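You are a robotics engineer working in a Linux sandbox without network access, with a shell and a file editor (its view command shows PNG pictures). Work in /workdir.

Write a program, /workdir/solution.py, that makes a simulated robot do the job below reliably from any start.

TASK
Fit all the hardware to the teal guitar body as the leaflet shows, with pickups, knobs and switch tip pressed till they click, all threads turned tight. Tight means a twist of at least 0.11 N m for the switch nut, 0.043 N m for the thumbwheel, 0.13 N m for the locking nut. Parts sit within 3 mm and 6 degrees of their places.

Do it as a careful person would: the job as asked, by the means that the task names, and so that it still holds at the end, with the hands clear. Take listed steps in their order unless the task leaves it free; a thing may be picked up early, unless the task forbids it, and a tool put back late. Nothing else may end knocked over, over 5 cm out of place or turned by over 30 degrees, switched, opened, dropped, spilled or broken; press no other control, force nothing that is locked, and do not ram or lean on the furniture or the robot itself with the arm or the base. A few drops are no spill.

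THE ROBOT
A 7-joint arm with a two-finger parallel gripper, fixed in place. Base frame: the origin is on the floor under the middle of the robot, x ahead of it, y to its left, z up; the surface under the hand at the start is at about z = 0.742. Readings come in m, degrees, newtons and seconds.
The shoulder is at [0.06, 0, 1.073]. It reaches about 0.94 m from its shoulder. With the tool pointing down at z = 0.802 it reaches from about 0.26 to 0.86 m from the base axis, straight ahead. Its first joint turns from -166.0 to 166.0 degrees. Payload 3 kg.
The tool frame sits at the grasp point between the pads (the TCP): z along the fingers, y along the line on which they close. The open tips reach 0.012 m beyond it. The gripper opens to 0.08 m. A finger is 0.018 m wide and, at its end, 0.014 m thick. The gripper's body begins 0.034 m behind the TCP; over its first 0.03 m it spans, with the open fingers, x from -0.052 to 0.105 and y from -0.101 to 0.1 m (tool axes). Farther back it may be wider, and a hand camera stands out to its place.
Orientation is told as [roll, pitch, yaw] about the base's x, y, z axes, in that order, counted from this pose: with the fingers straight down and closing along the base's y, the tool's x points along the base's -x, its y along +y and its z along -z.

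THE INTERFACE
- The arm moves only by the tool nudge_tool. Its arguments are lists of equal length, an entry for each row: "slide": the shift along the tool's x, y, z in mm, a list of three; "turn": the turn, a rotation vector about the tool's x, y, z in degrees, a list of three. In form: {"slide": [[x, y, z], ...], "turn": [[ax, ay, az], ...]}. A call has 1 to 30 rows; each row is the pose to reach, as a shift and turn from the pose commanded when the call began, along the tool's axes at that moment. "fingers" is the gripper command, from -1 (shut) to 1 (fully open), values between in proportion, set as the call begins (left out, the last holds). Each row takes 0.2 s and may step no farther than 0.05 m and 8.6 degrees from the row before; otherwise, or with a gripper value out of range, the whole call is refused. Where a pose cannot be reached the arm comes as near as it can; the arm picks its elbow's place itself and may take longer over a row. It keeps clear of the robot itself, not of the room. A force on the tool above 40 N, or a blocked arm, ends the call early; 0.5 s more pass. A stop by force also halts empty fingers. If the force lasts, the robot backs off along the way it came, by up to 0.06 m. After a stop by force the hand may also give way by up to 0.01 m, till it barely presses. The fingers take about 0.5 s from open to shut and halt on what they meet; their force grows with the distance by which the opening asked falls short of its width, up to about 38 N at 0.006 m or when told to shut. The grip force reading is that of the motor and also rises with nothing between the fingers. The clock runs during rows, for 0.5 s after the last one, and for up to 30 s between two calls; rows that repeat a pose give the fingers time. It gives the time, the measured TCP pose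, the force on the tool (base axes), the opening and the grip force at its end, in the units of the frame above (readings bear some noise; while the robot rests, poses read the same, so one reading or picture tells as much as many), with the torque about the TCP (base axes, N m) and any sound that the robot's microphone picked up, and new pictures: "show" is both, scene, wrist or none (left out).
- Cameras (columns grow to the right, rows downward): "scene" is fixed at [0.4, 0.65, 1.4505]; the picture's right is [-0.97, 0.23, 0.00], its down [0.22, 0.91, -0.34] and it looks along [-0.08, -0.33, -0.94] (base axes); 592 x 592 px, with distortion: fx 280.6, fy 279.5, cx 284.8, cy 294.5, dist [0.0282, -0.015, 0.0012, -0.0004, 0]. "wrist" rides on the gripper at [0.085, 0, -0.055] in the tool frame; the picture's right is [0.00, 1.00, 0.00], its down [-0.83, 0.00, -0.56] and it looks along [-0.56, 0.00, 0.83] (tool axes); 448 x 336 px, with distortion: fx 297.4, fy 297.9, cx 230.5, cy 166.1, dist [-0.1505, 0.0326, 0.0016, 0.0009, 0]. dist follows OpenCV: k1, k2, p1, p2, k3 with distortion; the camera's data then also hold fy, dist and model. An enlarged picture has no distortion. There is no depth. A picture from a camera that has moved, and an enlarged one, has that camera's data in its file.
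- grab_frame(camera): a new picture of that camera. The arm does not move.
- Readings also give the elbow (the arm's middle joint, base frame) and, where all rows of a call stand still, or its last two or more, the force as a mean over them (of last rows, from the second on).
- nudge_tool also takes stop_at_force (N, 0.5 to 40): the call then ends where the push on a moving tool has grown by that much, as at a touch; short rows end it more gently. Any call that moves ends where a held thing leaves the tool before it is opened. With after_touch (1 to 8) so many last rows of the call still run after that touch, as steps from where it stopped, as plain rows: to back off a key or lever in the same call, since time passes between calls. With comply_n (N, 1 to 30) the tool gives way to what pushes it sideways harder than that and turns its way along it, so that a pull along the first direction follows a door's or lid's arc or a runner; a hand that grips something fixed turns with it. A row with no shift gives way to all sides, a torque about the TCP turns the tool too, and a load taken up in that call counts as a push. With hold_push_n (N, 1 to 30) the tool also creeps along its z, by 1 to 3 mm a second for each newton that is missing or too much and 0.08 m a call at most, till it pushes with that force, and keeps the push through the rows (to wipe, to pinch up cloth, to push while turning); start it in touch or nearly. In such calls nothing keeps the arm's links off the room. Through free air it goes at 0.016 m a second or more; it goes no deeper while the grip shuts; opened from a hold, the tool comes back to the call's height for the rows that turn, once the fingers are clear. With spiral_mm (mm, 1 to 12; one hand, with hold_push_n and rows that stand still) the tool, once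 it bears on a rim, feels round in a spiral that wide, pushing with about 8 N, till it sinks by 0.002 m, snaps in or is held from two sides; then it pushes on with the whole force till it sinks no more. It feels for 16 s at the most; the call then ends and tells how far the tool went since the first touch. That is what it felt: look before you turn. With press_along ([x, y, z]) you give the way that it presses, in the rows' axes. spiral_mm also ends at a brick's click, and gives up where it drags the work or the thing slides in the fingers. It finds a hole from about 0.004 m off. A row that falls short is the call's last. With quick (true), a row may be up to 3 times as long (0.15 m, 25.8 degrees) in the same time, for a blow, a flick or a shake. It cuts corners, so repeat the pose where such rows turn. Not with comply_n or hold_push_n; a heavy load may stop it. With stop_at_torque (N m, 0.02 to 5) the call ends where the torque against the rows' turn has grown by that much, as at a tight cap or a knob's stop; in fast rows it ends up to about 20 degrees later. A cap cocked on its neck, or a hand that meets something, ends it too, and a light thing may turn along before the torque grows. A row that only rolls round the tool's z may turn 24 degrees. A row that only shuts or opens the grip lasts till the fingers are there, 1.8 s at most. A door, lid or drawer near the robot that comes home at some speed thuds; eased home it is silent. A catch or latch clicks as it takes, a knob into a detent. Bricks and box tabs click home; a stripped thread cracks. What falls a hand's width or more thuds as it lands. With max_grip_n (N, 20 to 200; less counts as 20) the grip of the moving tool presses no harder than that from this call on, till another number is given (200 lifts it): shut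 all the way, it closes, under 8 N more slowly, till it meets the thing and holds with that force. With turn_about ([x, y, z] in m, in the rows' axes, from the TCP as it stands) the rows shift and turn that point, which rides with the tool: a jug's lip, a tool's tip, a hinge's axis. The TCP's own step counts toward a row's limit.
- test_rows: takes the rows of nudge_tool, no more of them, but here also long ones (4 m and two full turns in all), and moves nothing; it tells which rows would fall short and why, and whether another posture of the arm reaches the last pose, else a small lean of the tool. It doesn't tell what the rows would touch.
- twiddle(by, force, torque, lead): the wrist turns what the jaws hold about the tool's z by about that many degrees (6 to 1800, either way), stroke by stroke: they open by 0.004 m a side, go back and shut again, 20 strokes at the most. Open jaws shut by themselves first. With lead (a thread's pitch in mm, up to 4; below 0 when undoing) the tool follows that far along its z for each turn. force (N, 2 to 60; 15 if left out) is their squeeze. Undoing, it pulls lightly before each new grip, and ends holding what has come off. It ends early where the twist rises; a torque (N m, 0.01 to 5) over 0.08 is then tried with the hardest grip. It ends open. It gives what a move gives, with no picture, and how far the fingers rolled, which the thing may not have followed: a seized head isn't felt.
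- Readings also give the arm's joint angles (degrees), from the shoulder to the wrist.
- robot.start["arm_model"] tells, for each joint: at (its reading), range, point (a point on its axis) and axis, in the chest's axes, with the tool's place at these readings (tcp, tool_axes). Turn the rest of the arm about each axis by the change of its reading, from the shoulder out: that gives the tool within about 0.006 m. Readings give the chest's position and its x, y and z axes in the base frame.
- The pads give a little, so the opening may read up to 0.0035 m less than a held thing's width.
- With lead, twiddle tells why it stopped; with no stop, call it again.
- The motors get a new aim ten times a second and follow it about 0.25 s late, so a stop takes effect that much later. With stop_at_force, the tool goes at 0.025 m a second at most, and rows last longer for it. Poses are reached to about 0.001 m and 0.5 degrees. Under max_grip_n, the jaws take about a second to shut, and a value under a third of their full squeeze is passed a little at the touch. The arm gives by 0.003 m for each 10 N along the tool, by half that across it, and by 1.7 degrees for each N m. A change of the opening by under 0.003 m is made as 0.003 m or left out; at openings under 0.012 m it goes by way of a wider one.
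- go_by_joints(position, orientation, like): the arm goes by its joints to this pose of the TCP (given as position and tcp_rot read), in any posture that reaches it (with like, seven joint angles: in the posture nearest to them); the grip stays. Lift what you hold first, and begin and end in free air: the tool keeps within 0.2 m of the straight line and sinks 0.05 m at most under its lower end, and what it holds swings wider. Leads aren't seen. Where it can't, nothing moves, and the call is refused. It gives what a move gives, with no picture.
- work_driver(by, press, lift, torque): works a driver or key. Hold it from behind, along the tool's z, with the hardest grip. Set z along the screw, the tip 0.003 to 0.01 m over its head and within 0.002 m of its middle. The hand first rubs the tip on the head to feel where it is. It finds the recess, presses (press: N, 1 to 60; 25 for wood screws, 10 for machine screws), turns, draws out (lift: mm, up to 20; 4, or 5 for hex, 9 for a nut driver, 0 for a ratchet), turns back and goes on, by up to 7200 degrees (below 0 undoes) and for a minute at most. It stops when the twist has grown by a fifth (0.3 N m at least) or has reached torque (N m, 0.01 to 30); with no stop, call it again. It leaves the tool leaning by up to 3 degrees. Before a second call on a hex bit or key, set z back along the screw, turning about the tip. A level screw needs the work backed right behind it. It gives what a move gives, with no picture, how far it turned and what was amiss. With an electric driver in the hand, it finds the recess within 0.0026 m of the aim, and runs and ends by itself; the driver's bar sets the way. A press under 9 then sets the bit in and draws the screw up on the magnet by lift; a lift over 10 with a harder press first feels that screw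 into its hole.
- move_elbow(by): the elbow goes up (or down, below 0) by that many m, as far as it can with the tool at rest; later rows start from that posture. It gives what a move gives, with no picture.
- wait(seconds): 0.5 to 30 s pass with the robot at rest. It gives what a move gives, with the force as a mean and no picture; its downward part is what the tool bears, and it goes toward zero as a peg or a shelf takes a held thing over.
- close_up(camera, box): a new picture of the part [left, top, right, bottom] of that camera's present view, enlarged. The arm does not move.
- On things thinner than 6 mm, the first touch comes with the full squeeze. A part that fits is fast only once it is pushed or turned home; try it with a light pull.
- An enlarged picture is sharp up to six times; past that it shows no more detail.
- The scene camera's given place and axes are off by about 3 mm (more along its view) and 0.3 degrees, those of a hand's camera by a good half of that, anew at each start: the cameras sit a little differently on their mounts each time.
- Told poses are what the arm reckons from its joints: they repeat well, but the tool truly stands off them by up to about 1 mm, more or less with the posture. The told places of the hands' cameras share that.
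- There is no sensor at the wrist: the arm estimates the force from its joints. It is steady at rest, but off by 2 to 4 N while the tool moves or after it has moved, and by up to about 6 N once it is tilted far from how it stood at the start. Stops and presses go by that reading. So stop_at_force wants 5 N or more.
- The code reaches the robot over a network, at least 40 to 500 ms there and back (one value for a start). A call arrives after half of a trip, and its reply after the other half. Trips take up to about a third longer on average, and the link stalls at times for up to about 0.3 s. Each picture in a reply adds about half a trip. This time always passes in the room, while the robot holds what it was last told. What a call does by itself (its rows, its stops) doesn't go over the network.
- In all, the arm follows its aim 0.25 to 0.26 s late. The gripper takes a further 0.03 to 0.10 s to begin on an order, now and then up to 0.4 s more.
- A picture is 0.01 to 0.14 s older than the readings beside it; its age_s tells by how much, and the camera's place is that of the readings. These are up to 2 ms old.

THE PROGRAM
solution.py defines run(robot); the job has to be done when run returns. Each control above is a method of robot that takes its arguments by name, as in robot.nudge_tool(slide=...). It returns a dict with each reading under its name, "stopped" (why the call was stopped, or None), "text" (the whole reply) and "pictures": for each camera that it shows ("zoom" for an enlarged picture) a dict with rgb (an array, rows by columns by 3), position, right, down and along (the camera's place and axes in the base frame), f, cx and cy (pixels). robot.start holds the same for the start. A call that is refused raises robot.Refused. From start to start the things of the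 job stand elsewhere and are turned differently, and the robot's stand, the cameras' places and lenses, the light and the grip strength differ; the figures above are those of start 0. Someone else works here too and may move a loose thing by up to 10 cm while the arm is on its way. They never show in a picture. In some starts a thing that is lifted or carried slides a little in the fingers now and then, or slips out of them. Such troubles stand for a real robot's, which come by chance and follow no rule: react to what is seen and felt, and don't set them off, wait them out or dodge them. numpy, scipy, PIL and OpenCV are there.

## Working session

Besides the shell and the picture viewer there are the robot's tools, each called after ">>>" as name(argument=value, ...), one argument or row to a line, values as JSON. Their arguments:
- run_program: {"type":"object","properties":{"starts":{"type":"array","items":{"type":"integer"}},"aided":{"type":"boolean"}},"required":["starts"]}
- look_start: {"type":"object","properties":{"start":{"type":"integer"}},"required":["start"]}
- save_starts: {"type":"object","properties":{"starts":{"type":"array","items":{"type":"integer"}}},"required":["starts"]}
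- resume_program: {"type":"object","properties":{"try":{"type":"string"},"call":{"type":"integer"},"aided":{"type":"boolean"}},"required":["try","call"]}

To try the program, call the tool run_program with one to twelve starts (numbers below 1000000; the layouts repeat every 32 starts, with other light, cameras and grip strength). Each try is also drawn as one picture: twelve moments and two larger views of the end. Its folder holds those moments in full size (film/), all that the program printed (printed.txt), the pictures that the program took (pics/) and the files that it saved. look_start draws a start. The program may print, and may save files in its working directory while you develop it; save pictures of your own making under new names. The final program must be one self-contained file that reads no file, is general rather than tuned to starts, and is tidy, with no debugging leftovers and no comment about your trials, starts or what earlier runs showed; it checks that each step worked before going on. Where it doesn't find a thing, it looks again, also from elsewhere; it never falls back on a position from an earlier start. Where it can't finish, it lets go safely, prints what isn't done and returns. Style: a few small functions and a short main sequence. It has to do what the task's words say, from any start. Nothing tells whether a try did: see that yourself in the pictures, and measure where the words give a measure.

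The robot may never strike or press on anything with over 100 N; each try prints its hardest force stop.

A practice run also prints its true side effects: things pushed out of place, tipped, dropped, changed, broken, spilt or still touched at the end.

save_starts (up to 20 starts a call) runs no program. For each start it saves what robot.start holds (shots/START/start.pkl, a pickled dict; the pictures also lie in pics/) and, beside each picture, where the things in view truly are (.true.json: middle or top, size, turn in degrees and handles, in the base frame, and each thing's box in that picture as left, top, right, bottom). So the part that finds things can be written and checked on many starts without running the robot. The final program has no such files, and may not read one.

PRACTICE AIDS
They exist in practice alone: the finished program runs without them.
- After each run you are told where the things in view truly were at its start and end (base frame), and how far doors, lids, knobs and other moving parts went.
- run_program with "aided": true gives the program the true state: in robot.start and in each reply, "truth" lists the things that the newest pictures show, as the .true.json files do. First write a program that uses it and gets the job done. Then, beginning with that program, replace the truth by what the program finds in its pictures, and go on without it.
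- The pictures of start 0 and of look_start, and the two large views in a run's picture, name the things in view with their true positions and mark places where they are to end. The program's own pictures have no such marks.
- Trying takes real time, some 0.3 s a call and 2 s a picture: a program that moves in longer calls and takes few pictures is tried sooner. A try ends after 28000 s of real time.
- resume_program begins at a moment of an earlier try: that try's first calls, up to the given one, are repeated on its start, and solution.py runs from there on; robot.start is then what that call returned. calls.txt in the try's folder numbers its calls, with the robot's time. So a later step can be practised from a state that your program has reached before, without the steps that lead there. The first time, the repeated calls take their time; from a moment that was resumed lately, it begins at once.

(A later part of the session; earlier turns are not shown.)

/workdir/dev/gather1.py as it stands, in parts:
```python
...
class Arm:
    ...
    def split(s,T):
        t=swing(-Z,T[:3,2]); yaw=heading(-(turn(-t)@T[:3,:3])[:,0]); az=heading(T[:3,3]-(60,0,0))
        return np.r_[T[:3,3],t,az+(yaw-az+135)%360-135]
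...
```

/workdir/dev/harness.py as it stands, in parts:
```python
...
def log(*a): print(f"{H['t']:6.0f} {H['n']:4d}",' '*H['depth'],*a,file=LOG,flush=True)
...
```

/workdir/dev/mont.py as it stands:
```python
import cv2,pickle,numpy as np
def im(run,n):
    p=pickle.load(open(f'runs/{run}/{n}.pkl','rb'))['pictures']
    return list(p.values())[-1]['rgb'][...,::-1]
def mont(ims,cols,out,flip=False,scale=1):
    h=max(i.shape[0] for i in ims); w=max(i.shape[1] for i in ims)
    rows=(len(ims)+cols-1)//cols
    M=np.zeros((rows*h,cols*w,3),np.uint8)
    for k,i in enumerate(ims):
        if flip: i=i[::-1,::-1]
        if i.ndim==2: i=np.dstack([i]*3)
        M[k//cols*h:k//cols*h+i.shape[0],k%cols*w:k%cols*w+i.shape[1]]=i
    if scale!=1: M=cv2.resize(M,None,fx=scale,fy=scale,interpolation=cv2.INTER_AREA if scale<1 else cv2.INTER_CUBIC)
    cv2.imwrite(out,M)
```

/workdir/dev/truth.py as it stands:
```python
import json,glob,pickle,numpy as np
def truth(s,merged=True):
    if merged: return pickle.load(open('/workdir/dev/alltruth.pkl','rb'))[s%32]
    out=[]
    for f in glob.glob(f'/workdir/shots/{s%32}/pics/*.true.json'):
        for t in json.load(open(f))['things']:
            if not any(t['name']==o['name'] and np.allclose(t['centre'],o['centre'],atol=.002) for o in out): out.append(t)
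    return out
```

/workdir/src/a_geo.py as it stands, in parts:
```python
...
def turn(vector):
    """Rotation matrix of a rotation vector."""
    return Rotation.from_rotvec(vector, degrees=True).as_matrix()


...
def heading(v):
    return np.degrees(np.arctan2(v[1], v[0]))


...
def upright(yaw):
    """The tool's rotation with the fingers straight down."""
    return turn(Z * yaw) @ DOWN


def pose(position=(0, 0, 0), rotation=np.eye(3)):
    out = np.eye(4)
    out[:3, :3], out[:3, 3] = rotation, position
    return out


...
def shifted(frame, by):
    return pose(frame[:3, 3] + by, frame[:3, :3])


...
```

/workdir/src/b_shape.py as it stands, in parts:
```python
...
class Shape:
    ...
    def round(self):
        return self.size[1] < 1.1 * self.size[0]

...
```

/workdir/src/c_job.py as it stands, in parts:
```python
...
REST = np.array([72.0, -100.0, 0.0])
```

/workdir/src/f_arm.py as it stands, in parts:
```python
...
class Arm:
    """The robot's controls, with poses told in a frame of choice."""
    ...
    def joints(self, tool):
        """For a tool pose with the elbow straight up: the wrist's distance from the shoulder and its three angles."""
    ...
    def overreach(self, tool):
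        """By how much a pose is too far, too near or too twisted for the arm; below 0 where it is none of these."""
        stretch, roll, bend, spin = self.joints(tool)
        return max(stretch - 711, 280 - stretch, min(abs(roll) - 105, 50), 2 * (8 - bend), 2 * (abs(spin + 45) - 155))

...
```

View /workdir/v/a.png

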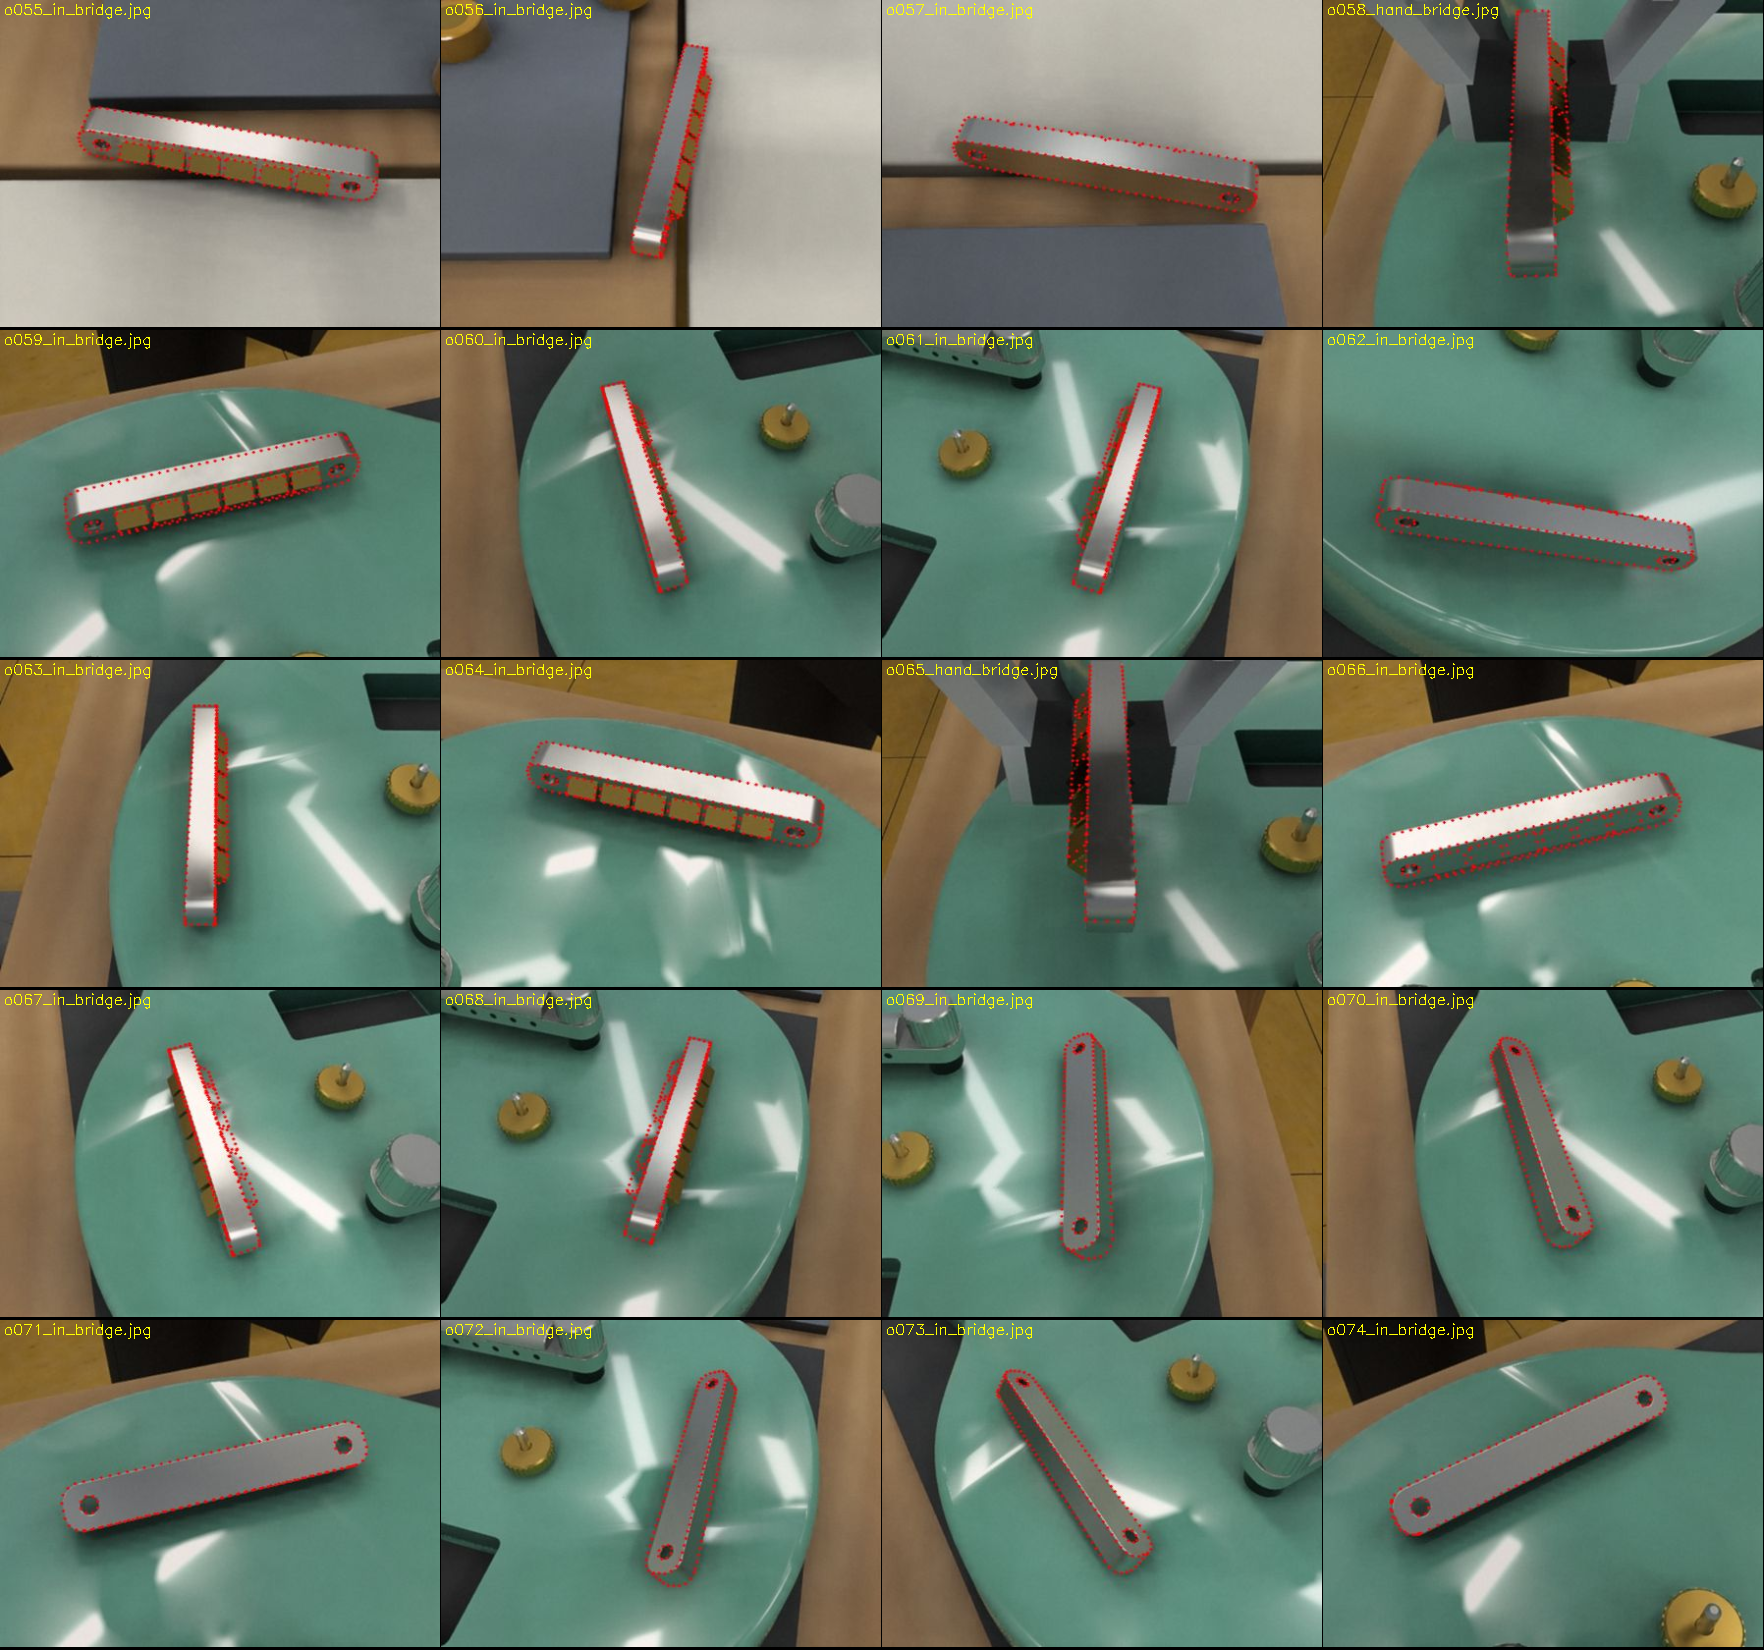

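```bash
cd /workdir/dev; sed -n 1,142p ../src/d_fit.py; grep -n "def telltale" -B2 -A16 ../src/b_shape.py; cat t44.py; grep -c "topple" ../runs/0{23,26,32}_start*/log.txt | grep -v ":0"
```

```text
# ---------------------------------------------------------------- fitting shapes to pictures

COARSE = (1.5, 1.2, 1, 0.8, 0.6, 0.5)
FINE = (0.7, 0.5, 0.4, 0.3, 0.25, 0.2, 0.15, 0.12)
# how far a fit may leave its guess, as three shifts and three turns
FLAT, FREE = (20, 20, 1, 0.02, 0.02, 9), (3, 3, 3, 10, 10, 10)


def lookup(image, pixels):
    """Bilinear samples of an image at an array of pixel positions."""
    flat = pixels.reshape(-1, 2).astype(np.float32)
    padded = np.resize(flat, (len(flat) // 1024 + 1, 1024, 2))
    values = cv2.remap(image, padded, None, cv2.INTER_LINEAR, borderMode=cv2.BORDER_REPLICATE)
    return values.reshape((-1,) + image.shape[2:])[:len(flat)].reshape(pixels.shape[:-1] + image.shape[2:])


class View:
    """An undistorted picture and its camera's pose. Each screen is a cloud of points that blocks the sight."""

    def __init__(self, picture, frame, screens=()):
        self.rgb, self.frame, self.eye = picture["rgb"], frame, frame[:3, 3]
        self.f, self.centre = picture["f"], np.array([picture["cx"], picture["cy"]])
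        self.clear = np.pad(np.ones(np.subtract(self.rgb.shape[:2], 8), np.uint8), 4)
        for pixels, depth in map(self.project, screens):
            if (depth > 20).any():
                cv2.fillConvexPoly(self.clear, cv2.convexHull(np.int32(pixels[depth > 20])), 0)

    def project(self, points):
        local = (points - self.eye) @ self.frame[:3, :3]
        depth = np.maximum(local[..., 2], 1.0)
        return self.centre + self.f * local[..., :2] / depth[..., None], depth

    def sees(self, points):
        return lookup(self.clear, self.project(points)[0]) > 0

    def colour(self, points):
        """The median warmth, greenness and brightness at these points."""
        logs = np.log(lookup(self.rgb, self.project(points)[0]) + 25.0)
        return np.median(logs @ [(1, -0.5, 0), (0, 1, 1), (-1, -0.5, 0)], axis=-2)


def slopes(view, blur):
    """Gradients of the log colours, scaled so that a step reads as its height."""
    smooth = cv2.GaussianBlur(np.log(view.rgb.astype(np.float32) + 25), (0, 0), blur) * (blur * 2.5 / 8)
    return cv2.Sobel(smooth, -1, 1, 0), cv2.Sobel(smooth, -1, 0, 1)


def visible(shape, frame, view):
    eye = apply(inverse(frame), view.eye)
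    edges = shape.edges[shape.facing(eye[None])[0]]
    if len(shape.blocks) > 1 or not shape.round:
        edges = edges[~shape.hides(edges[:, 0], eye)]
    return edges[view.sees(apply(frame, edges[:, 0]))]


def match(edges, frame, view, reach):
    """For each edge point: its place, the way across it, how far off the picture's edge is, and how clear."""
    points = apply(frame, edges[:, 0])
    across = unit(np.cross(points - view.eye, edges[:, 1] @ frame[:3, :3].T))
    pixels = view.project(points)[0]
    normal = view.project(points + across)[0] - pixels
    scale, normal = np.linalg.norm(normal, axis=1) + 1e-6, unit(normal)[:, None]
    spread = np.clip(reach * scale.mean(), 0.8, 20)
    steps = np.arange(-int(2.5 * spread) - 2, int(2.5 * spread) + 3)
    gx, gy = (lookup(g, pixels[:, None] + normal * steps[:, None]) for g in slopes(view, 1.0 if spread < 6 else 2.0))
    with_edge = np.linalg.norm(gx * normal[..., :1] + gy * normal[..., 1:], axis=-1)
    against = np.linalg.norm(gx * normal[..., 1:] - gy * normal[..., :1], axis=-1)[:, 1:-1]
    left, middle, right = with_edge[:, :-2], with_edge[:, 1:-1], with_edge[:, 2:]
    peak = (middle > left) & (middle >= right)
    offsets = steps[1:-1] + 0.5 * peak * (left - right) / np.minimum(left - 2 * middle + right, -1e-9)
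    strength = np.maximum(middle - 1.5 * against - 0.03, 0)
    weights = peak * strength / (strength + 0.1) * np.exp(-offsets ** 2 / 2 / spread ** 2)
    best = np.arange(len(points)), weights.argmax(1)
    return points, across, offsets[best] / scale, weights[best]


def plainly(weights, _):
    return weights.mean()


def evenly(weights, directions):
    """A mean of the weights that is low unless the edges of each direction are borne out."""
    ways = np.abs(directions).argmax(1)
    counts = np.bincount(ways)
    means = np.bincount(ways, weights) / np.maximum(counts, 1)
    return np.exp(np.average(np.log(means + 0.01), weights=counts ** 0.3 * (counts > 8) + 1e-6))


def refine(shape, frame, views, reaches, give, prior=None, judge=plainly):
    """Fit a pose to the pictures' edges; give is how far it may leave the prior (three shifts, three turns).

    Returns the share of the shape's edges that the pictures bear out, and the pose."""
    prior = frame if prior is None else prior
    stiffness = np.r_[1 / np.square(give), np.full(3 * len(views), 1 / 0.25 ** 2)]
    drifts, support = np.zeros((len(views), 3)), []
    for stage, reach in enumerate(reaches):
        if stage % 3 == 0:
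            shown = [visible(shape, frame, view) for view in views]
        state = np.r_[frame[:3, 3] - prior[:3, 3], turn_vector(frame[:3, :3] @ prior[:3, :3].T), drifts.ravel()]
        matrix, pull, support = np.diag(stiffness), -stiffness * state, []
        for k, (view, edges) in enumerate(zip(views, shown)):
            if len(edges) < 8:
                continue
            points, across, offsets, weights = match(edges, shifted(frame, drifts[k]), view, reach)
            rows = np.zeros((len(points), len(state)))
            rows[:, :3] = rows[:, 6 + 3 * k:9 + 3 * k] = across
            rows[:, 3:6] = np.radians(np.cross(points - frame[:3, 3], across))
            weighted = rows.T * weights * min(1, 60 / len(points)) / (0.5 * reach) ** 2
            matrix, pull = matrix + weighted @ rows, pull + weighted @ offsets
            support.append((weights, edges[:, 1]))
        step = np.linalg.solve(matrix, pull)
        frame = pose(frame[:3, 3] + step[:3], turn(step[3:6]) @ frame[:3, :3])
        drifts += step[6:].reshape(-1, 3)
    return (float(judge(*map(np.concatenate, zip(*support)))) if support else 0.0), frame


def slide(shape, frame, views, spans, step):
    """The shift within these spans that lays the shape on the most edges."""
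    shifts = grid(*(np.arange(-int(s / step), int(s / step) + 1) * step for s in spans))
    total = -1e-6 * np.linalg.norm(shifts, axis=1)
    for view in views:
        edges = visible(shape, frame, view)
        edges = edges[::len(edges) // 100 + 1]
        if len(edges) < 8:
            continue
        points = apply(frame, edges[:, 0])
        pixels, depth = view.project(points)
        along = unit(view.project(points + edges[:, 1] @ frame[:3, :3].T)[0] - pixels)
        spots = view.project(points + shifts[:, None])[0]
        gx, gy = (lookup(g, spots) for g in slopes(view, round(max(1.0, 0.55 * step * view.f / depth.mean()), 1)))
        strength = np.linalg.norm(gx * along[:, 1:] - gy * along[:, :1], axis=-1)
        strength = np.maximum(strength - np.linalg.norm(gx * along[:, :1] + gy * along[:, 1:], axis=-1), 0)
        total += (strength / (strength + 0.15)).mean(1)
    return shifted(frame, shifts[total.argmax()])


def best(fits):
    return max(fits, key=lambda fit: fit[0])

127-
128-
129:def telltale(shape, bore):
130-    """What tells a part's top from its bottom: the mouth of its blind bore, or what stands on its main block."""
131-    sign, (_, _, _, low, high) = Shape(0.3), shape.blocks[0]
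132-    if bore:
133-        return sign.mark(bore / 2, Z * low, below=True)
134-    above = (shape.points[:, 2] > high + 0.2) & ~shape.smooth
135-    sign.blocks = shape.blocks
136-    return sign.add(pose(), *shape.edges[above].transpose(1, 0, 2))
137-
138-
139-def slab(width, length, radius, low, high):
140-    return Shape(1.2).block([(radius, low), (radius, high)], (width / 2 - radius, length / 2 - radius))
141-
142-
143-def pickup(width, length, pitch, middle=0.0):
144-    shape = slab(width, length, 5, middle - 13, middle + 13)
145-    for k in range(6):
from bi import *
import bi
def one(key):
    D=pickle.load(open(f'/workdir/runs/{key}/shots.pkl','rb')); L=[]
    for l in D['looks']:
        sh=[p for p in D['shots'] if l['n']<=p['n']<=l.get('end',-1) and any(t[0]=='inspect' and t[1]==l['n'] for t in p['tag'])]
        L.append(dict(l,shots=sh))
    return L
if __name__=='__main__':
  for l in one('032_start281'):
    if l['name']=='bridge' and l['after']>.3:
        V=vw(l); sh=KINDS['bridge'].shape
        def sunk(P):
            r=Bench.sunk(types.SimpleNamespace(boards={}),P); print('   low',P[:,2].min().round(1),r); return r
        s,f=fit_closely(types.SimpleNamespace(cast=l['cast'],sunk=sunk),Part('bridge',l['guess'],.5),V)
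        print(l['n'],round(s,2),f[:3,3].round(1),round(angle(f[:3,2],Z)),round(angle(right_way_up(KINDS['bridge'],f,V)[:3,2],Z)),'guess',l['guess'][:3,3].round(1),round(angle(l['guess'][:3,2],Z)))
../runs/023_start108/log.txt:1
../runs/023_start126/log.txt:4
../runs/023_start97/log.txt:1
../runs/026_start230/log.txt:1
../runs/032_start257/log.txt:12
../runs/032_start268/log.txt:1
```

```bash
cd /workdir/dev; for f in ../runs/0*_start*/log.txt; do if grep -q " topple" $f; then echo == $f; grep -E " topple|inspect ->" $f | grep -B1 -A1 " topple" | grep -v "^--" | sed -E 's/\[[0-9., ]+\] \[/[/' | cut -c1-150 | head -12; fi; done 2>/dev/null | tail -120; cat bi.py
```

```text
== ../runs/016_start6/log.txt
   316  217   inspect -> neck pickup True score 0.35 [ 77.4 -66.2   6.4] tilt 95 yaw 175 [no truth]
   316  217   topple 
   330  226   inspect -> neck pickup False score 0.19 [ 77.4 -66.2   6.4] tilt 95 yaw 175 [no truth]
== ../runs/017_start1/log.txt
   263  179   inspect -> bridge True score 0.56 [ 71.5 -99.2   7.5] tilt 89 yaw -84 [bridge err [0.4 0.  0. ] tilt 90 yaw -90]
   263  179   topple 
   284  189   inspect -> bridge True score 0.42 [  71.9 -111.2    6.9] tilt 82 yaw 94 [bridge err [ 0.1  1.5 -0.6] tilt 90 yaw -90]
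   284  189   topple 
   304  200   inspect -> bridge True score 0.59 [  71.8 -127.1    7.4] tilt 91 yaw -88 [bridge err [ 0.7 -3.9 -0.1] tilt 90 yaw -70]
   329  218   inspect -> bridge True score 0.52 [  72.2 -103.9    7.8] tilt 90 yaw -73 [bridge err [ 0.4 -3.9  0.3] tilt 90 yaw -90]
   329  218   topple 
   344  226   inspect -> bridge True score 0.50 [ 72.2 -86.8   7.9] tilt 88 yaw 93 [bridge err [0.5 0.4 0.3] tilt 90 yaw -90]
   344  226   topple 
   358  234   inspect -> bridge False score 0.20 [ 72.2 -99.8   7.5] tilt 2 yaw 90 [bridge err [ 0.4  0.1 -0. ] tilt 90 yaw -90]
   407  262   inspect -> bridge True score 0.58 [  72.1 -103.9    7.2] tilt 91 yaw -86 [bridge err [ 0.3 -3.9 -0.3] tilt 90 yaw -90]
   407  262   topple 
== ../runs/017_start30/log.txt
   184  141   inspect -> bridge True score 0.54 [  74.4 -100.5    6. ] tilt 90 yaw -88 [bridge err [ 0.5 -0.  -0.3] tilt 90 yaw 90]
   184  141   topple 
   206  152   inspect -> bridge True score 0.51 [ 74.4 -87.1   5.2] tilt 90 yaw -126 [bridge err [-0.2 -0.1 -1.1] tilt 90 yaw 90]
   206  152   topple 
   220  160   inspect -> bridge True score 0.56 [ 74.5 -73.8   6.2] tilt 91 yaw -89 [bridge err [ 0.7 -0.2 -0. ] tilt 90 yaw 90]
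   246  177   inspect -> bridge True score 0.53 [  72.5 -100.     5.9] tilt 90 yaw 105 [bridge err [ 0.7 -0.3 -0.3] tilt 90 yaw 90]
   246  177   topple 
   266  187   inspect -> bridge True score 0.57 [ 72.  -86.    6.2] tilt 91 yaw -92 [bridge err [ 0.3 -0.4 -0.1] tilt 90 yaw 90]
   297  207   inspect -> bridge True score 0.55 [ 73.  -99.5   5.9] tilt 90 yaw -6 [bridge err [ 0.6 -0.4 -0.4] tilt 90 yaw 90]
   297  207   topple 
   313  215   inspect -> bridge True score 0.56 [ 72.8 -86.7   6.1] tilt 91 yaw -90 [bridge err [ 0.4 -0.4 -0.2] tilt 90 yaw 90]
   313  215   topple 
== ../runs/019_start30/log.txt
   210   13  inspect -> bridge True score 0.44 [  74.2 -100.4    6. ] tilt 90 yaw -59 [bridge err [ 0.3  0.  -0.3] tilt 90 yaw 90]
   210   14  topple 
   233   27  inspect -> bridge True score 0.54 [ 74.2 -93.3   6. ] tilt 0 yaw 90 [bridge err [ 0.4  0.1 -0.2] tilt 0 yaw -90]
== ../runs/020_start17/log.txt
  3820 2012   inspect -> neck pickup True score 0.66 [ 73.7 -97.3  28.4] tilt 172 yaw -90 [neck pickup err [ 0.  -0.6 -0.6] tilt 172 yaw 90]
  3820 2012   topple 
  3848 2023   inspect -> neck pickup False score 0.29 [  73.7 -121.3   26.7] tilt 82 yaw 90 [neck pickup err [ -0.  -21.8  -1.3] tilt 172 yaw 90]
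  3887 2049   inspect -> neck pickup True score 0.54 [ 73.8 -99.5  28.1] tilt 172 yaw -90 [neck pickup err [0.1 0.1 0.1] tilt 172 yaw 90]
  3887 2049   topple 
  3917 2060   inspect -> neck pickup True score 0.48 [  73.9 -101.5   27.8] tilt 171 yaw -90 [neck pickup err [ 0.2 -0.6 -0.2] tilt 171 yaw 90]
  3917 2060   topple 
  3947 2071   inspect -> neck pickup True score 0.49 [  74.  -101.5   27.7] tilt 171 yaw -90 [neck pickup err [ 0.3 -0.5 -0.3] tilt 171 yaw 90]
  3947 2071   topple 
    topple(bench, part)
  File "solution.py", line 1370, in topple
== ../runs/020_start44/log.txt
  1002  522   inspect -> bridge True score 0.57 [ 72.5 -98.2   6.5] tilt 91 yaw 95 [bridge err [0.6 0.1 0.1] tilt 90 yaw 91]
  1002  522   topple 
  1018  532   inspect -> bridge True score 0.60 [ 72.9 -92.5   6.4] tilt 0 yaw -90 [bridge err [ 0.9  0.2 -0. ] tilt 0 yaw -90]
== ../runs/020_start62/log.txt
  2268  990   inspect -> bridge True score 0.51 [ 72.1 -98.8   6.7] tilt 89 yaw 87 [bridge err [-0.1 -0.1  0.1] tilt 90 yaw -91]
  2268  990   topple 
  2292 1001   inspect -> bridge True score 0.56 [  72.6 -111.3    6.4] tilt 91 yaw -118 [bridge err [ 0.4  0.2 -0.2] tilt 90 yaw -91]
  2292 1001   topple 
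  2314 1010   inspect -> bridge True score 0.49 [  73.1 -119.5    7.1] tilt 1 yaw 90 [bridge err [ 0.1 -0.2  0.5] tilt 0 yaw 90]
  2650 1167   inspect -> neck pickup True score 0.50 [ 71.8 -99.7  15.3] tilt 90 yaw -55 [neck pickup err [-0.4  0.6 -0.2] tilt 90 yaw 1]
  2650 1167   topple 
  2670 1176   inspect -> neck pickup True score 0.49 [  72.1 -101.8   15.1] tilt 90 yaw -103 [neck pickup err [-0.  -0.2 -0.4] tilt 90 yaw 1]
  2670 1176   topple 
  2691 1185   inspect -> neck pickup True score 0.47 [  71.8 -101.5   14.6] tilt 90 yaw -133 [neck pickup err [-0.4  0.2 -1. ] tilt 90 yaw 0]
  2691 1185   topple 
  2712 1194   inspect -> neck pickup True score 0.49 [  72.  -103.1   14.9] tilt 90 yaw -104 [neck pickup err [-0.2 -0.  -0.7] tilt 90 yaw 0]
== ../runs/022_start11/log.txt
  1527  834   inspect -> bridge pickup True score 0.68 [ 72.1 -99.7  17.2] tilt 90 yaw 48 [bridge pickup err [0.1 0.4 0.2] tilt 90 yaw 0]
  1527  834   topple 
  1545  843   inspect -> bridge pickup True score 0.73 [ 72.1 -85.3  13. ] tilt 0 yaw 90 [bridge pickup err [-0.6 -0.   0. ] tilt 0 yaw 90]
== ../runs/022_start54/log.txt
  1158  608   inspect -> neck pickup True score 0.56 [ 71.2 -99.7  15.9] tilt 90 yaw 12 [neck pickup err [ 0.1  0.1 -0.2] tilt 90 yaw 0]
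  1158  608   topple 
  1175  617   inspect -> neck pickup True score 0.55 [ 71.1 -81.3  14.2] tilt 0 yaw 90 [neck pickup err [0.1 0.2 0.1] tilt 0 yaw 90]
== ../runs/023_start108/log.txt
  1730  791   inspect -> bridge True score 0.44 [ 73.  -98.8   8.1] tilt 91 yaw -88 [no truth]
  1730  791   topple 
  1754  800   inspect -> bridge True score 0.46 [ 72.6 -93.9   8. ] tilt 1 yaw 90 [no truth]
== ../runs/023_start126/log.txt
  1114  426   inspect -> bridge True score 0.46 [  72.6 -103.     6.1] tilt 89 yaw 91 [no truth]
  1114  426   topple 
  1136  437   inspect -> bridge True score 0.48 [  72.8 -116.2    5.1] tilt 90 yaw -27 [no truth]
  1168  456   inspect -> bridge True score 0.46 [  73.6 -100.3    6.3] tilt 89 yaw 91 [no truth]
  1168  456   topple 
  1193  469   inspect -> bridge True score 0.46 [  73.8 -104.8    5.8] tilt 90 yaw -147 [no truth]
  1193  469   topple 
  1217  480   inspect -> bridge True score 0.36 [  73.9 -115.9    5.6] tilt 90 yaw 178 [no truth]
  1256  497   inspect -> bridge True score 0.45 [  72.5 -100.1    6.2] tilt 90 yaw -87 [no truth]
  1256  497   topple 
  1280  508   inspect -> bridge True score 0.53 [ 72.  -93.9   6.2] tilt 1 yaw 91 [no truth]
== ../runs/023_start97/log.txt
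   930  415   inspect -> bridge True score 0.47 [ 71.9 -99.5   6.3] tilt 90 yaw 2 [no truth]
   930  415   topple 
   955  425   inspect -> bridge True score 0.53 [  65.9 -101.3    6.2] tilt 0 yaw 14 [no truth]
== ../runs/026_start230/log.txt
  1178  546   inspect -> neck pickup True score 0.40 [  71.4 -100.7   15.2] tilt 90 yaw -110 [no truth]
  1178  546   topple 
  1206  558   inspect -> neck pickup True score 0.48 [ 71.2 -80.7  14.2] tilt 0 yaw 90 [no truth]
== ../runs/032_start257/log.txt
  1086  465   inspect -> bridge True score 0.37 [ 71.6 -99.8   6.2] tilt 84 yaw 92 [no truth]
  1086  465   topple 
  1122  482   inspect -> bridge True score 0.48 [  70.9 -114.4    6.8] tilt 90 yaw -113 [no truth]
  1166  501   inspect -> bridge True score 0.35 [ 74.3 -95.5   6.7] tilt 83 yaw 93 [no truth]
  1166  501   topple 
  1199  515   inspect -> bridge True score 0.59 [  74.2 -103.6    5.9] tilt 150 yaw -89 [no truth]
  1199  515   topple 
  1231  527   inspect -> bridge True score 0.53 [  74.  -104.9    5.9] tilt 150 yaw -89 [no truth]
  1231  527   topple 
  1267  542   inspect -> bridge True score 0.54 [  74.1 -104.9    5.9] tilt 150 yaw -89 [no truth]
  1267  542   topple 
  1305  557   inspect -> bridge True score 0.52 [  74.1 -105.1    5.9] tilt 150 yaw -89 [no truth]
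== ../runs/032_start268/log.txt
  1071  460   inspect -> bridge True score 0.46 [ 72.7 -98.5   7.7] tilt 91 yaw -85 [no truth]
  1071  460   topple 
  1094  470   inspect -> bridge True score 0.46 [ 72.8 -92.9   7.5] tilt 2 yaw 90 [no truth]
# inspection data set
from data import *
import time,types,re,os
g=load(); globals().update(g)
def dataset():
    out=[]
    for f in sorted(glob.glob('/workdir/runs/019_start*/shots.pkl')+glob.glob('/workdir/runs/02[0-9]_start*/shots.pkl')):
        key=f.split('/')[3]; fn=f'/tmp/in_{key}.pkl'
        if not os.path.exists(fn):
            D=pickle.load(open(f,'rb')); L=[]
            for l in D.get('looks') or []:
                sh=[p for p in D['shots'] if l['n']<=p['n']<=l.get('end',-1) and any(t[0]=='inspect' and t[1]==l['n'] for t in p['tag'])]
                if len(sh)<2: continue
                T=[(NAMES.get(t['name'],t['name']),apply(inverse(D['origin']),np.array(t['centre'])*1000),t.get('tilt')) for p in sh for t in (p['truth']['things'] if isinstance(p['truth'],dict) else p['truth']) if 'centre' in t]
                true=[t for t in T if t[0]==l['name'] and np.linalg.norm(t[1]-l['guess'][:3,3])<14]
                L.append(dict(l,key=key,shots=[{k:p[k] for k in ('jpg','f','c','frame','clear')} for p in sh],true=true[-1] if true else None,fin=any(t[0]=='finish' for t in sh[0]['tag'])))
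            pickle.dump(L,open(fn,'wb'))
        out+=pickle.load(open(fn,'rb'))
    return out
def vw(l):
    V=[]
    for p in l['shots']:
        v=View(dict(rgb=cv2.imdecode(p['jpg'],1)[...,::-1].copy(),f=p['f'],cx=p['c'][0],cy=p['c'][1]),p['frame']); v.clear=cv2.imdecode(p['clear'],0); V.append(v)
    return V
def label(l):
    if l['true'] is not None:
        t=angle(l['frame'][:3,2],Z); tt=l['true'][2]
        return 'real' if l['ok'] and np.linalg.norm(l['true'][1]-l['frame'][:3,3])<3.5 and abs(min(t,180-t)-min(tt,180-tt))<12 else 'lost'
    return 'real' if l['after']>.4 else 'fake'
```

```bash
cd /workdir/dev; cat data.py | head -40; cat > t45.py <<'E'
from bi import *
seen=set()
for f in sorted(glob.glob('/workdir/runs/02[36]_start*/log.txt')+glob.glob('/workdir/runs/032_start*/log.txt')):
    s=int(f.split('start')[1].split('/')[0]); t=open(f).read()
    sh=np.array(re.search(r'shoulder \[(.*?)\]',t)[1].split(),float)
    a=Arm.__new__(Arm); a.shoulder=sh; out=[]
    for ahead in (-Y,Y,X,-X):
        axis=np.cross(Z,ahead); r=[]
        for slant in (0,10,20):
          for yw in (0,):
            R=turn(axis*slant)@upright(heading(ahead)%180+yw); tool=pose(REST+ahead*10+Z*13-R[:,2]*12,R); r.append(round(max(a.overreach(tool),a.overreach(shifted(tool,Z*25)))))
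        out.append(r)
    print(s%32,sh.round(),out,np.round(a.joints(pose(REST+Z*25,upright(90)))))
E
python3 t45.py | sort -n
```

```text
import pickle,sys,cv2,glob,numpy as np
sys.path.insert(0,'/workdir/dev')
from truth import truth
from mont import mont
np.set_printoptions(precision=2,suppress=True,linewidth=200)
def load(upto='z'):
    g={}
    for f in sorted(glob.glob('/workdir/src/?_*.py')):
        if f.split('/')[-1][0]<=upto: exec(compile(open(f).read(),f,'exec'),g)
    return g
def old_survey(g,s,run='015'):
    D=pickle.load(open(f'/workdir/runs/{run}_start{s}/data.pkl','rb')); body=D['body']; body[2,3]=784; back=g['inverse'](body); grid=g['grid']
    def un(p):
        tool=back@p['tool']; scr=[g['apply'](tool,grid((-10,10),np.array([39,70])*sd,(13,-37))) for sd in (-1,1)]
        scr+=[np.r_[grid(np.linspace(x0,x1,9),[164,322],[-44]),grid(np.linspace(x0,x1,9),[322],[243]),grid(np.linspace(x0,x1,9),[243],[100])] for x0,x1 in ((-213,213),(-720,-437))]
        return g['View'](dict(rgb=cv2.imdecode(p['png'],1),f=p['f'],cx=p['c'][0],cy=p['c'][1]),back@p['frame'],scr)
    return body,[[[un(p) for p in gr] for gr in G] for c,G in D['patches']]
NAMES={'small pickup ring':'small ring','large pickup ring':'large ring','switch washer':'washer'}
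def true_parts(g,s,body):
    return [(NAMES.get(t['name'],t['name']),g['apply'](g['inverse'](body),np.array(t['centre'])*1000),t['tilt'],t['yaw']-g['heading'](body[:3,0])) for t in truth(s)]
def shots(g,run,s):
    D=pickle.load(open(f'/workdir/runs/{run}_start{s}/shots.pkl','rb')); out=[]
    for p in D['shots']:
        v=g['View'](dict(rgb=cv2.imdecode(p['jpg'],1)[...,::-1].copy(),f=p['f'],cx=p['c'][0],cy=p['c'][1]),p['frame']); v.clear=cv2.imdecode(p['clear'],0); v.tag=p['tag']; v.n=p['n']; v.truth=p['truth']; out.append(v)
    return D['origin'],out
def surveys(V):
    S={}
    for v in V:
        t=[t for t in v.tag if t[0]=='survey']
        if t: S.setdefault(t[0][1:],[]).append(v)
    return [(k[0],np.array(k[1].strip('[]').split(),float),[vs[i:i+4] for i in range(0,len(vs),4)]) for k,vs in S.items()]
def ortho(g,views,centre,half,z,res=.5):
    ax=np.arange(-half,half,res); G=np.stack(np.meshgrid(centre[0]+ax,centre[1]-ax),-1); G=np.dstack([G,np.full(G.shape[:2],z)]); I=np.zeros(G.shape,np.uint8)
    for v in views:
        px=v.project(G)[0]; m=g['lookup'](v.clear,px)>0; I[m]=g['lookup'](v.rgb,px)[m][:,::-1]
    return I
0 [ 102. -523.  290.] [[-14, 59, 140], [-17, -47, -75], [-16, -22, -39], [-16, 26, 57]] [341.   0.  16.   4.]
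1 [  53. -474.  290.] [[1, 1, 13], [-9, -40, -67], [-8, -20, -39], [-8, 28, 63]] [293.   0.  12.  -3.]
1 [  55. -473.  289.] [[2, 0, 13], [-9, -39, -67], [-8, -20, -37], [-7, 29, 63]] [291.   0.  12.  -3.]
2 [  -0. -524.  290.] [[-15, 6, 2], [-18, -48, -76], [-17, -29, -48], [-16, 6, 46]] [347.   0.  16. -10.]
3 [ 102. -525.  290.] [[-14, 46, 140], [-18, -48, -76], [-16, -23, -39], [-16, 25, 56]] [343.   0.  16.   4.]
4 [ 100. -525.  290.] [[-14, 56, 140], [-17, -47, -76], [-16, -23, -39], [-16, 25, 56]] [343.   0.  16.   4.]
5 [  50. -475.  290.] [[0, 0, 12], [-9, -40, -67], [-8, -20, -39], [-8, 28, 63]] [294.   0.  12.  -3.]
6 [  60. -507.  290.] [[-11, 10, 8], [-14, -44, -72], [-13, -23, -40], [-13, 22, 57]] [324.   0.  14.  -2.]
7 [  49. -574.  291.] [[-22, 9, -4], [-26, -56, -84], [-24, -33, -48], [-24, 7, 41]] [391.   0.  20.  -3.]
8 [ 104. -574.  289.] [[-23, 9, 137], [-26, -56, -85], [-24, -30, -44], [-25, 17, 47]] [391.   0.  20.   4.]
9 [  53. -474.  290.] [[1, 0, 13], [-9, -39, -67], [-8, -20, -38], [-8, 29, 63]] [293.   0.  12.  -3.]
10 [  52. -473.  290.] [[2, -3, 13], [-9, -39, -67], [-8, -19, -38], [-7, 29, 63]] [292.   0.  12.  -3.]
11 [ 151. -474.  290.] [[-6, 114, 141], [-10, -40, -68], [-8, -14, -30], [-9, 44, 70]] [300.   0.  12.  12.]
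12 [ 153. -524.  291.] [[-15, 6, 137], [-18, -48, -76], [-16, -20, -34], [-16, 34, 61]] [349.   0.  16.  11.]
12 [ 155. -524.  290.] [[-15, 5, 137], [-19, -48, -76], [-17, -20, -34], [-15, 34, 61]] [349.   0.  16.  11.]
13 [ 100. -524.  290.] [[-14, 55, 140], [-17, -47, -76], [-16, -23, -39], [-16, 25, 56]] [342.   0.  16.   4.]
14 [ 101. -525.  290.] [[-14, 52, 140], [-18, -47, -76], [-16, -23, -39], [-16, 25, 56]] [343.   0.  16.   4.]
15 [ 102. -575.  290.] [[-23, 9, 137], [-26, -56, -85], [-24, -30, -44], [-25, 16, 46]] [392.   0.  20.   4.]
16 [ 152. -525.  289.] [[-16, 5, 137], [-19, -48, -77], [-17, -21, -35], [-16, 33, 60]] [349.   0.  17.  11.]
17 [  50. -475.  289.] [[0, 2, 12], [-10, -40, -68], [-8, -20, -39], [-8, 28, 62]] [294.   0.  12.  -3.]
18 [ 154. -474.  289.] [[-7, 109, 140], [-11, -40, -68], [-9, -14, -30], [-10, 44, 70]] [300.   0.  13.  12.]
19 [ 155. -473.  290.] [[-7, 111, 140], [-10, -40, -68], [-9, -14, -30], [-9, 44, 70]] [300.   0.  12.  13.]
20 [   1. -526.  289.] [[-15, 6, 2], [-19, -48, -77], [-17, -30, -48], [-17, 6, 46]] [349.   0.  17. -10.]
21 [ 110. -557.  289.] [[-20, 8, 138], [-23, -53, -82], [-22, -27, -41], [-22, 21, 50]] [375.   0.  19.   5.]
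22 [ 153. -524.  290.] [[-15, 5, 137], [-18, -48, -76], [-17, -20, -35], [-16, 34, 61]] [349.   0.  16.  11.]
23 [  53. -524.  289.] [[-14, 9, 5], [-18, -48, -76], [-16, -26, -43], [-16, 16, 51]] [342.   0.  16.  -3.]
24 [ 100. -475.  290.] [[0, 132, 142], [-10, -40, -67], [-8, -17, -34], [-8, 36, 66]] [294.   0.  12.   4.]
24 [ 102. -475.  290.] [[0, 131, 142], [-10, -40, -67], [-8, -17, -33], [-8, 36, 66]] [294.   0.  12.   5.]
25 [-150. -475.  289.] [[-16, -1, -6], [-19, -46, -73], [-19, -39, -61], [-17, -11, 41]] [352.   0.  17. -31.]
26 [ 104. -575.  290.] [[-23, 9, 137], [-26, -56, -85], [-24, -30, -44], [-25, 17, 47]] [392.   0.  20.   4.]
27 [  53. -524.  289.] [[-14, 9, 5], [-18, -47, -76], [-16, -26, -43], [-16, 17, 52]] [342.   0.  16.  -3.]
28 [  54. -475.  289.] [[1, 1, 13], [-10, -40, -67], [-8, -20, -38], [-8, 28, 63]] [293.   0.  12.  -3.]
29 [   1. -525.  289.] [[-16, 6, 2], [-19, -48, -77], [-17, -30, -48], [-17, 6, 46]] [348.   0.  17.  -9.]
29 [  -2. -524.  290.] [[-15, 6, 2], [-18, -48, -76], [-17, -29, -48], [-16, 6, 46]] [348.   0.  16. -10.]
30 [ 152. -475.  289.] [[-8, 109, 141], [-11, -41, -68], [-9, -15, -31], [-10, 43, 69]] [301.   0.  13.  12.]
31 [ 153. -524.  291.] [[-15, 6, 137], [-18, -48, -76], [-16, -20, -34], [-16, 34, 61]] [349.   0.  16.  11.]
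```

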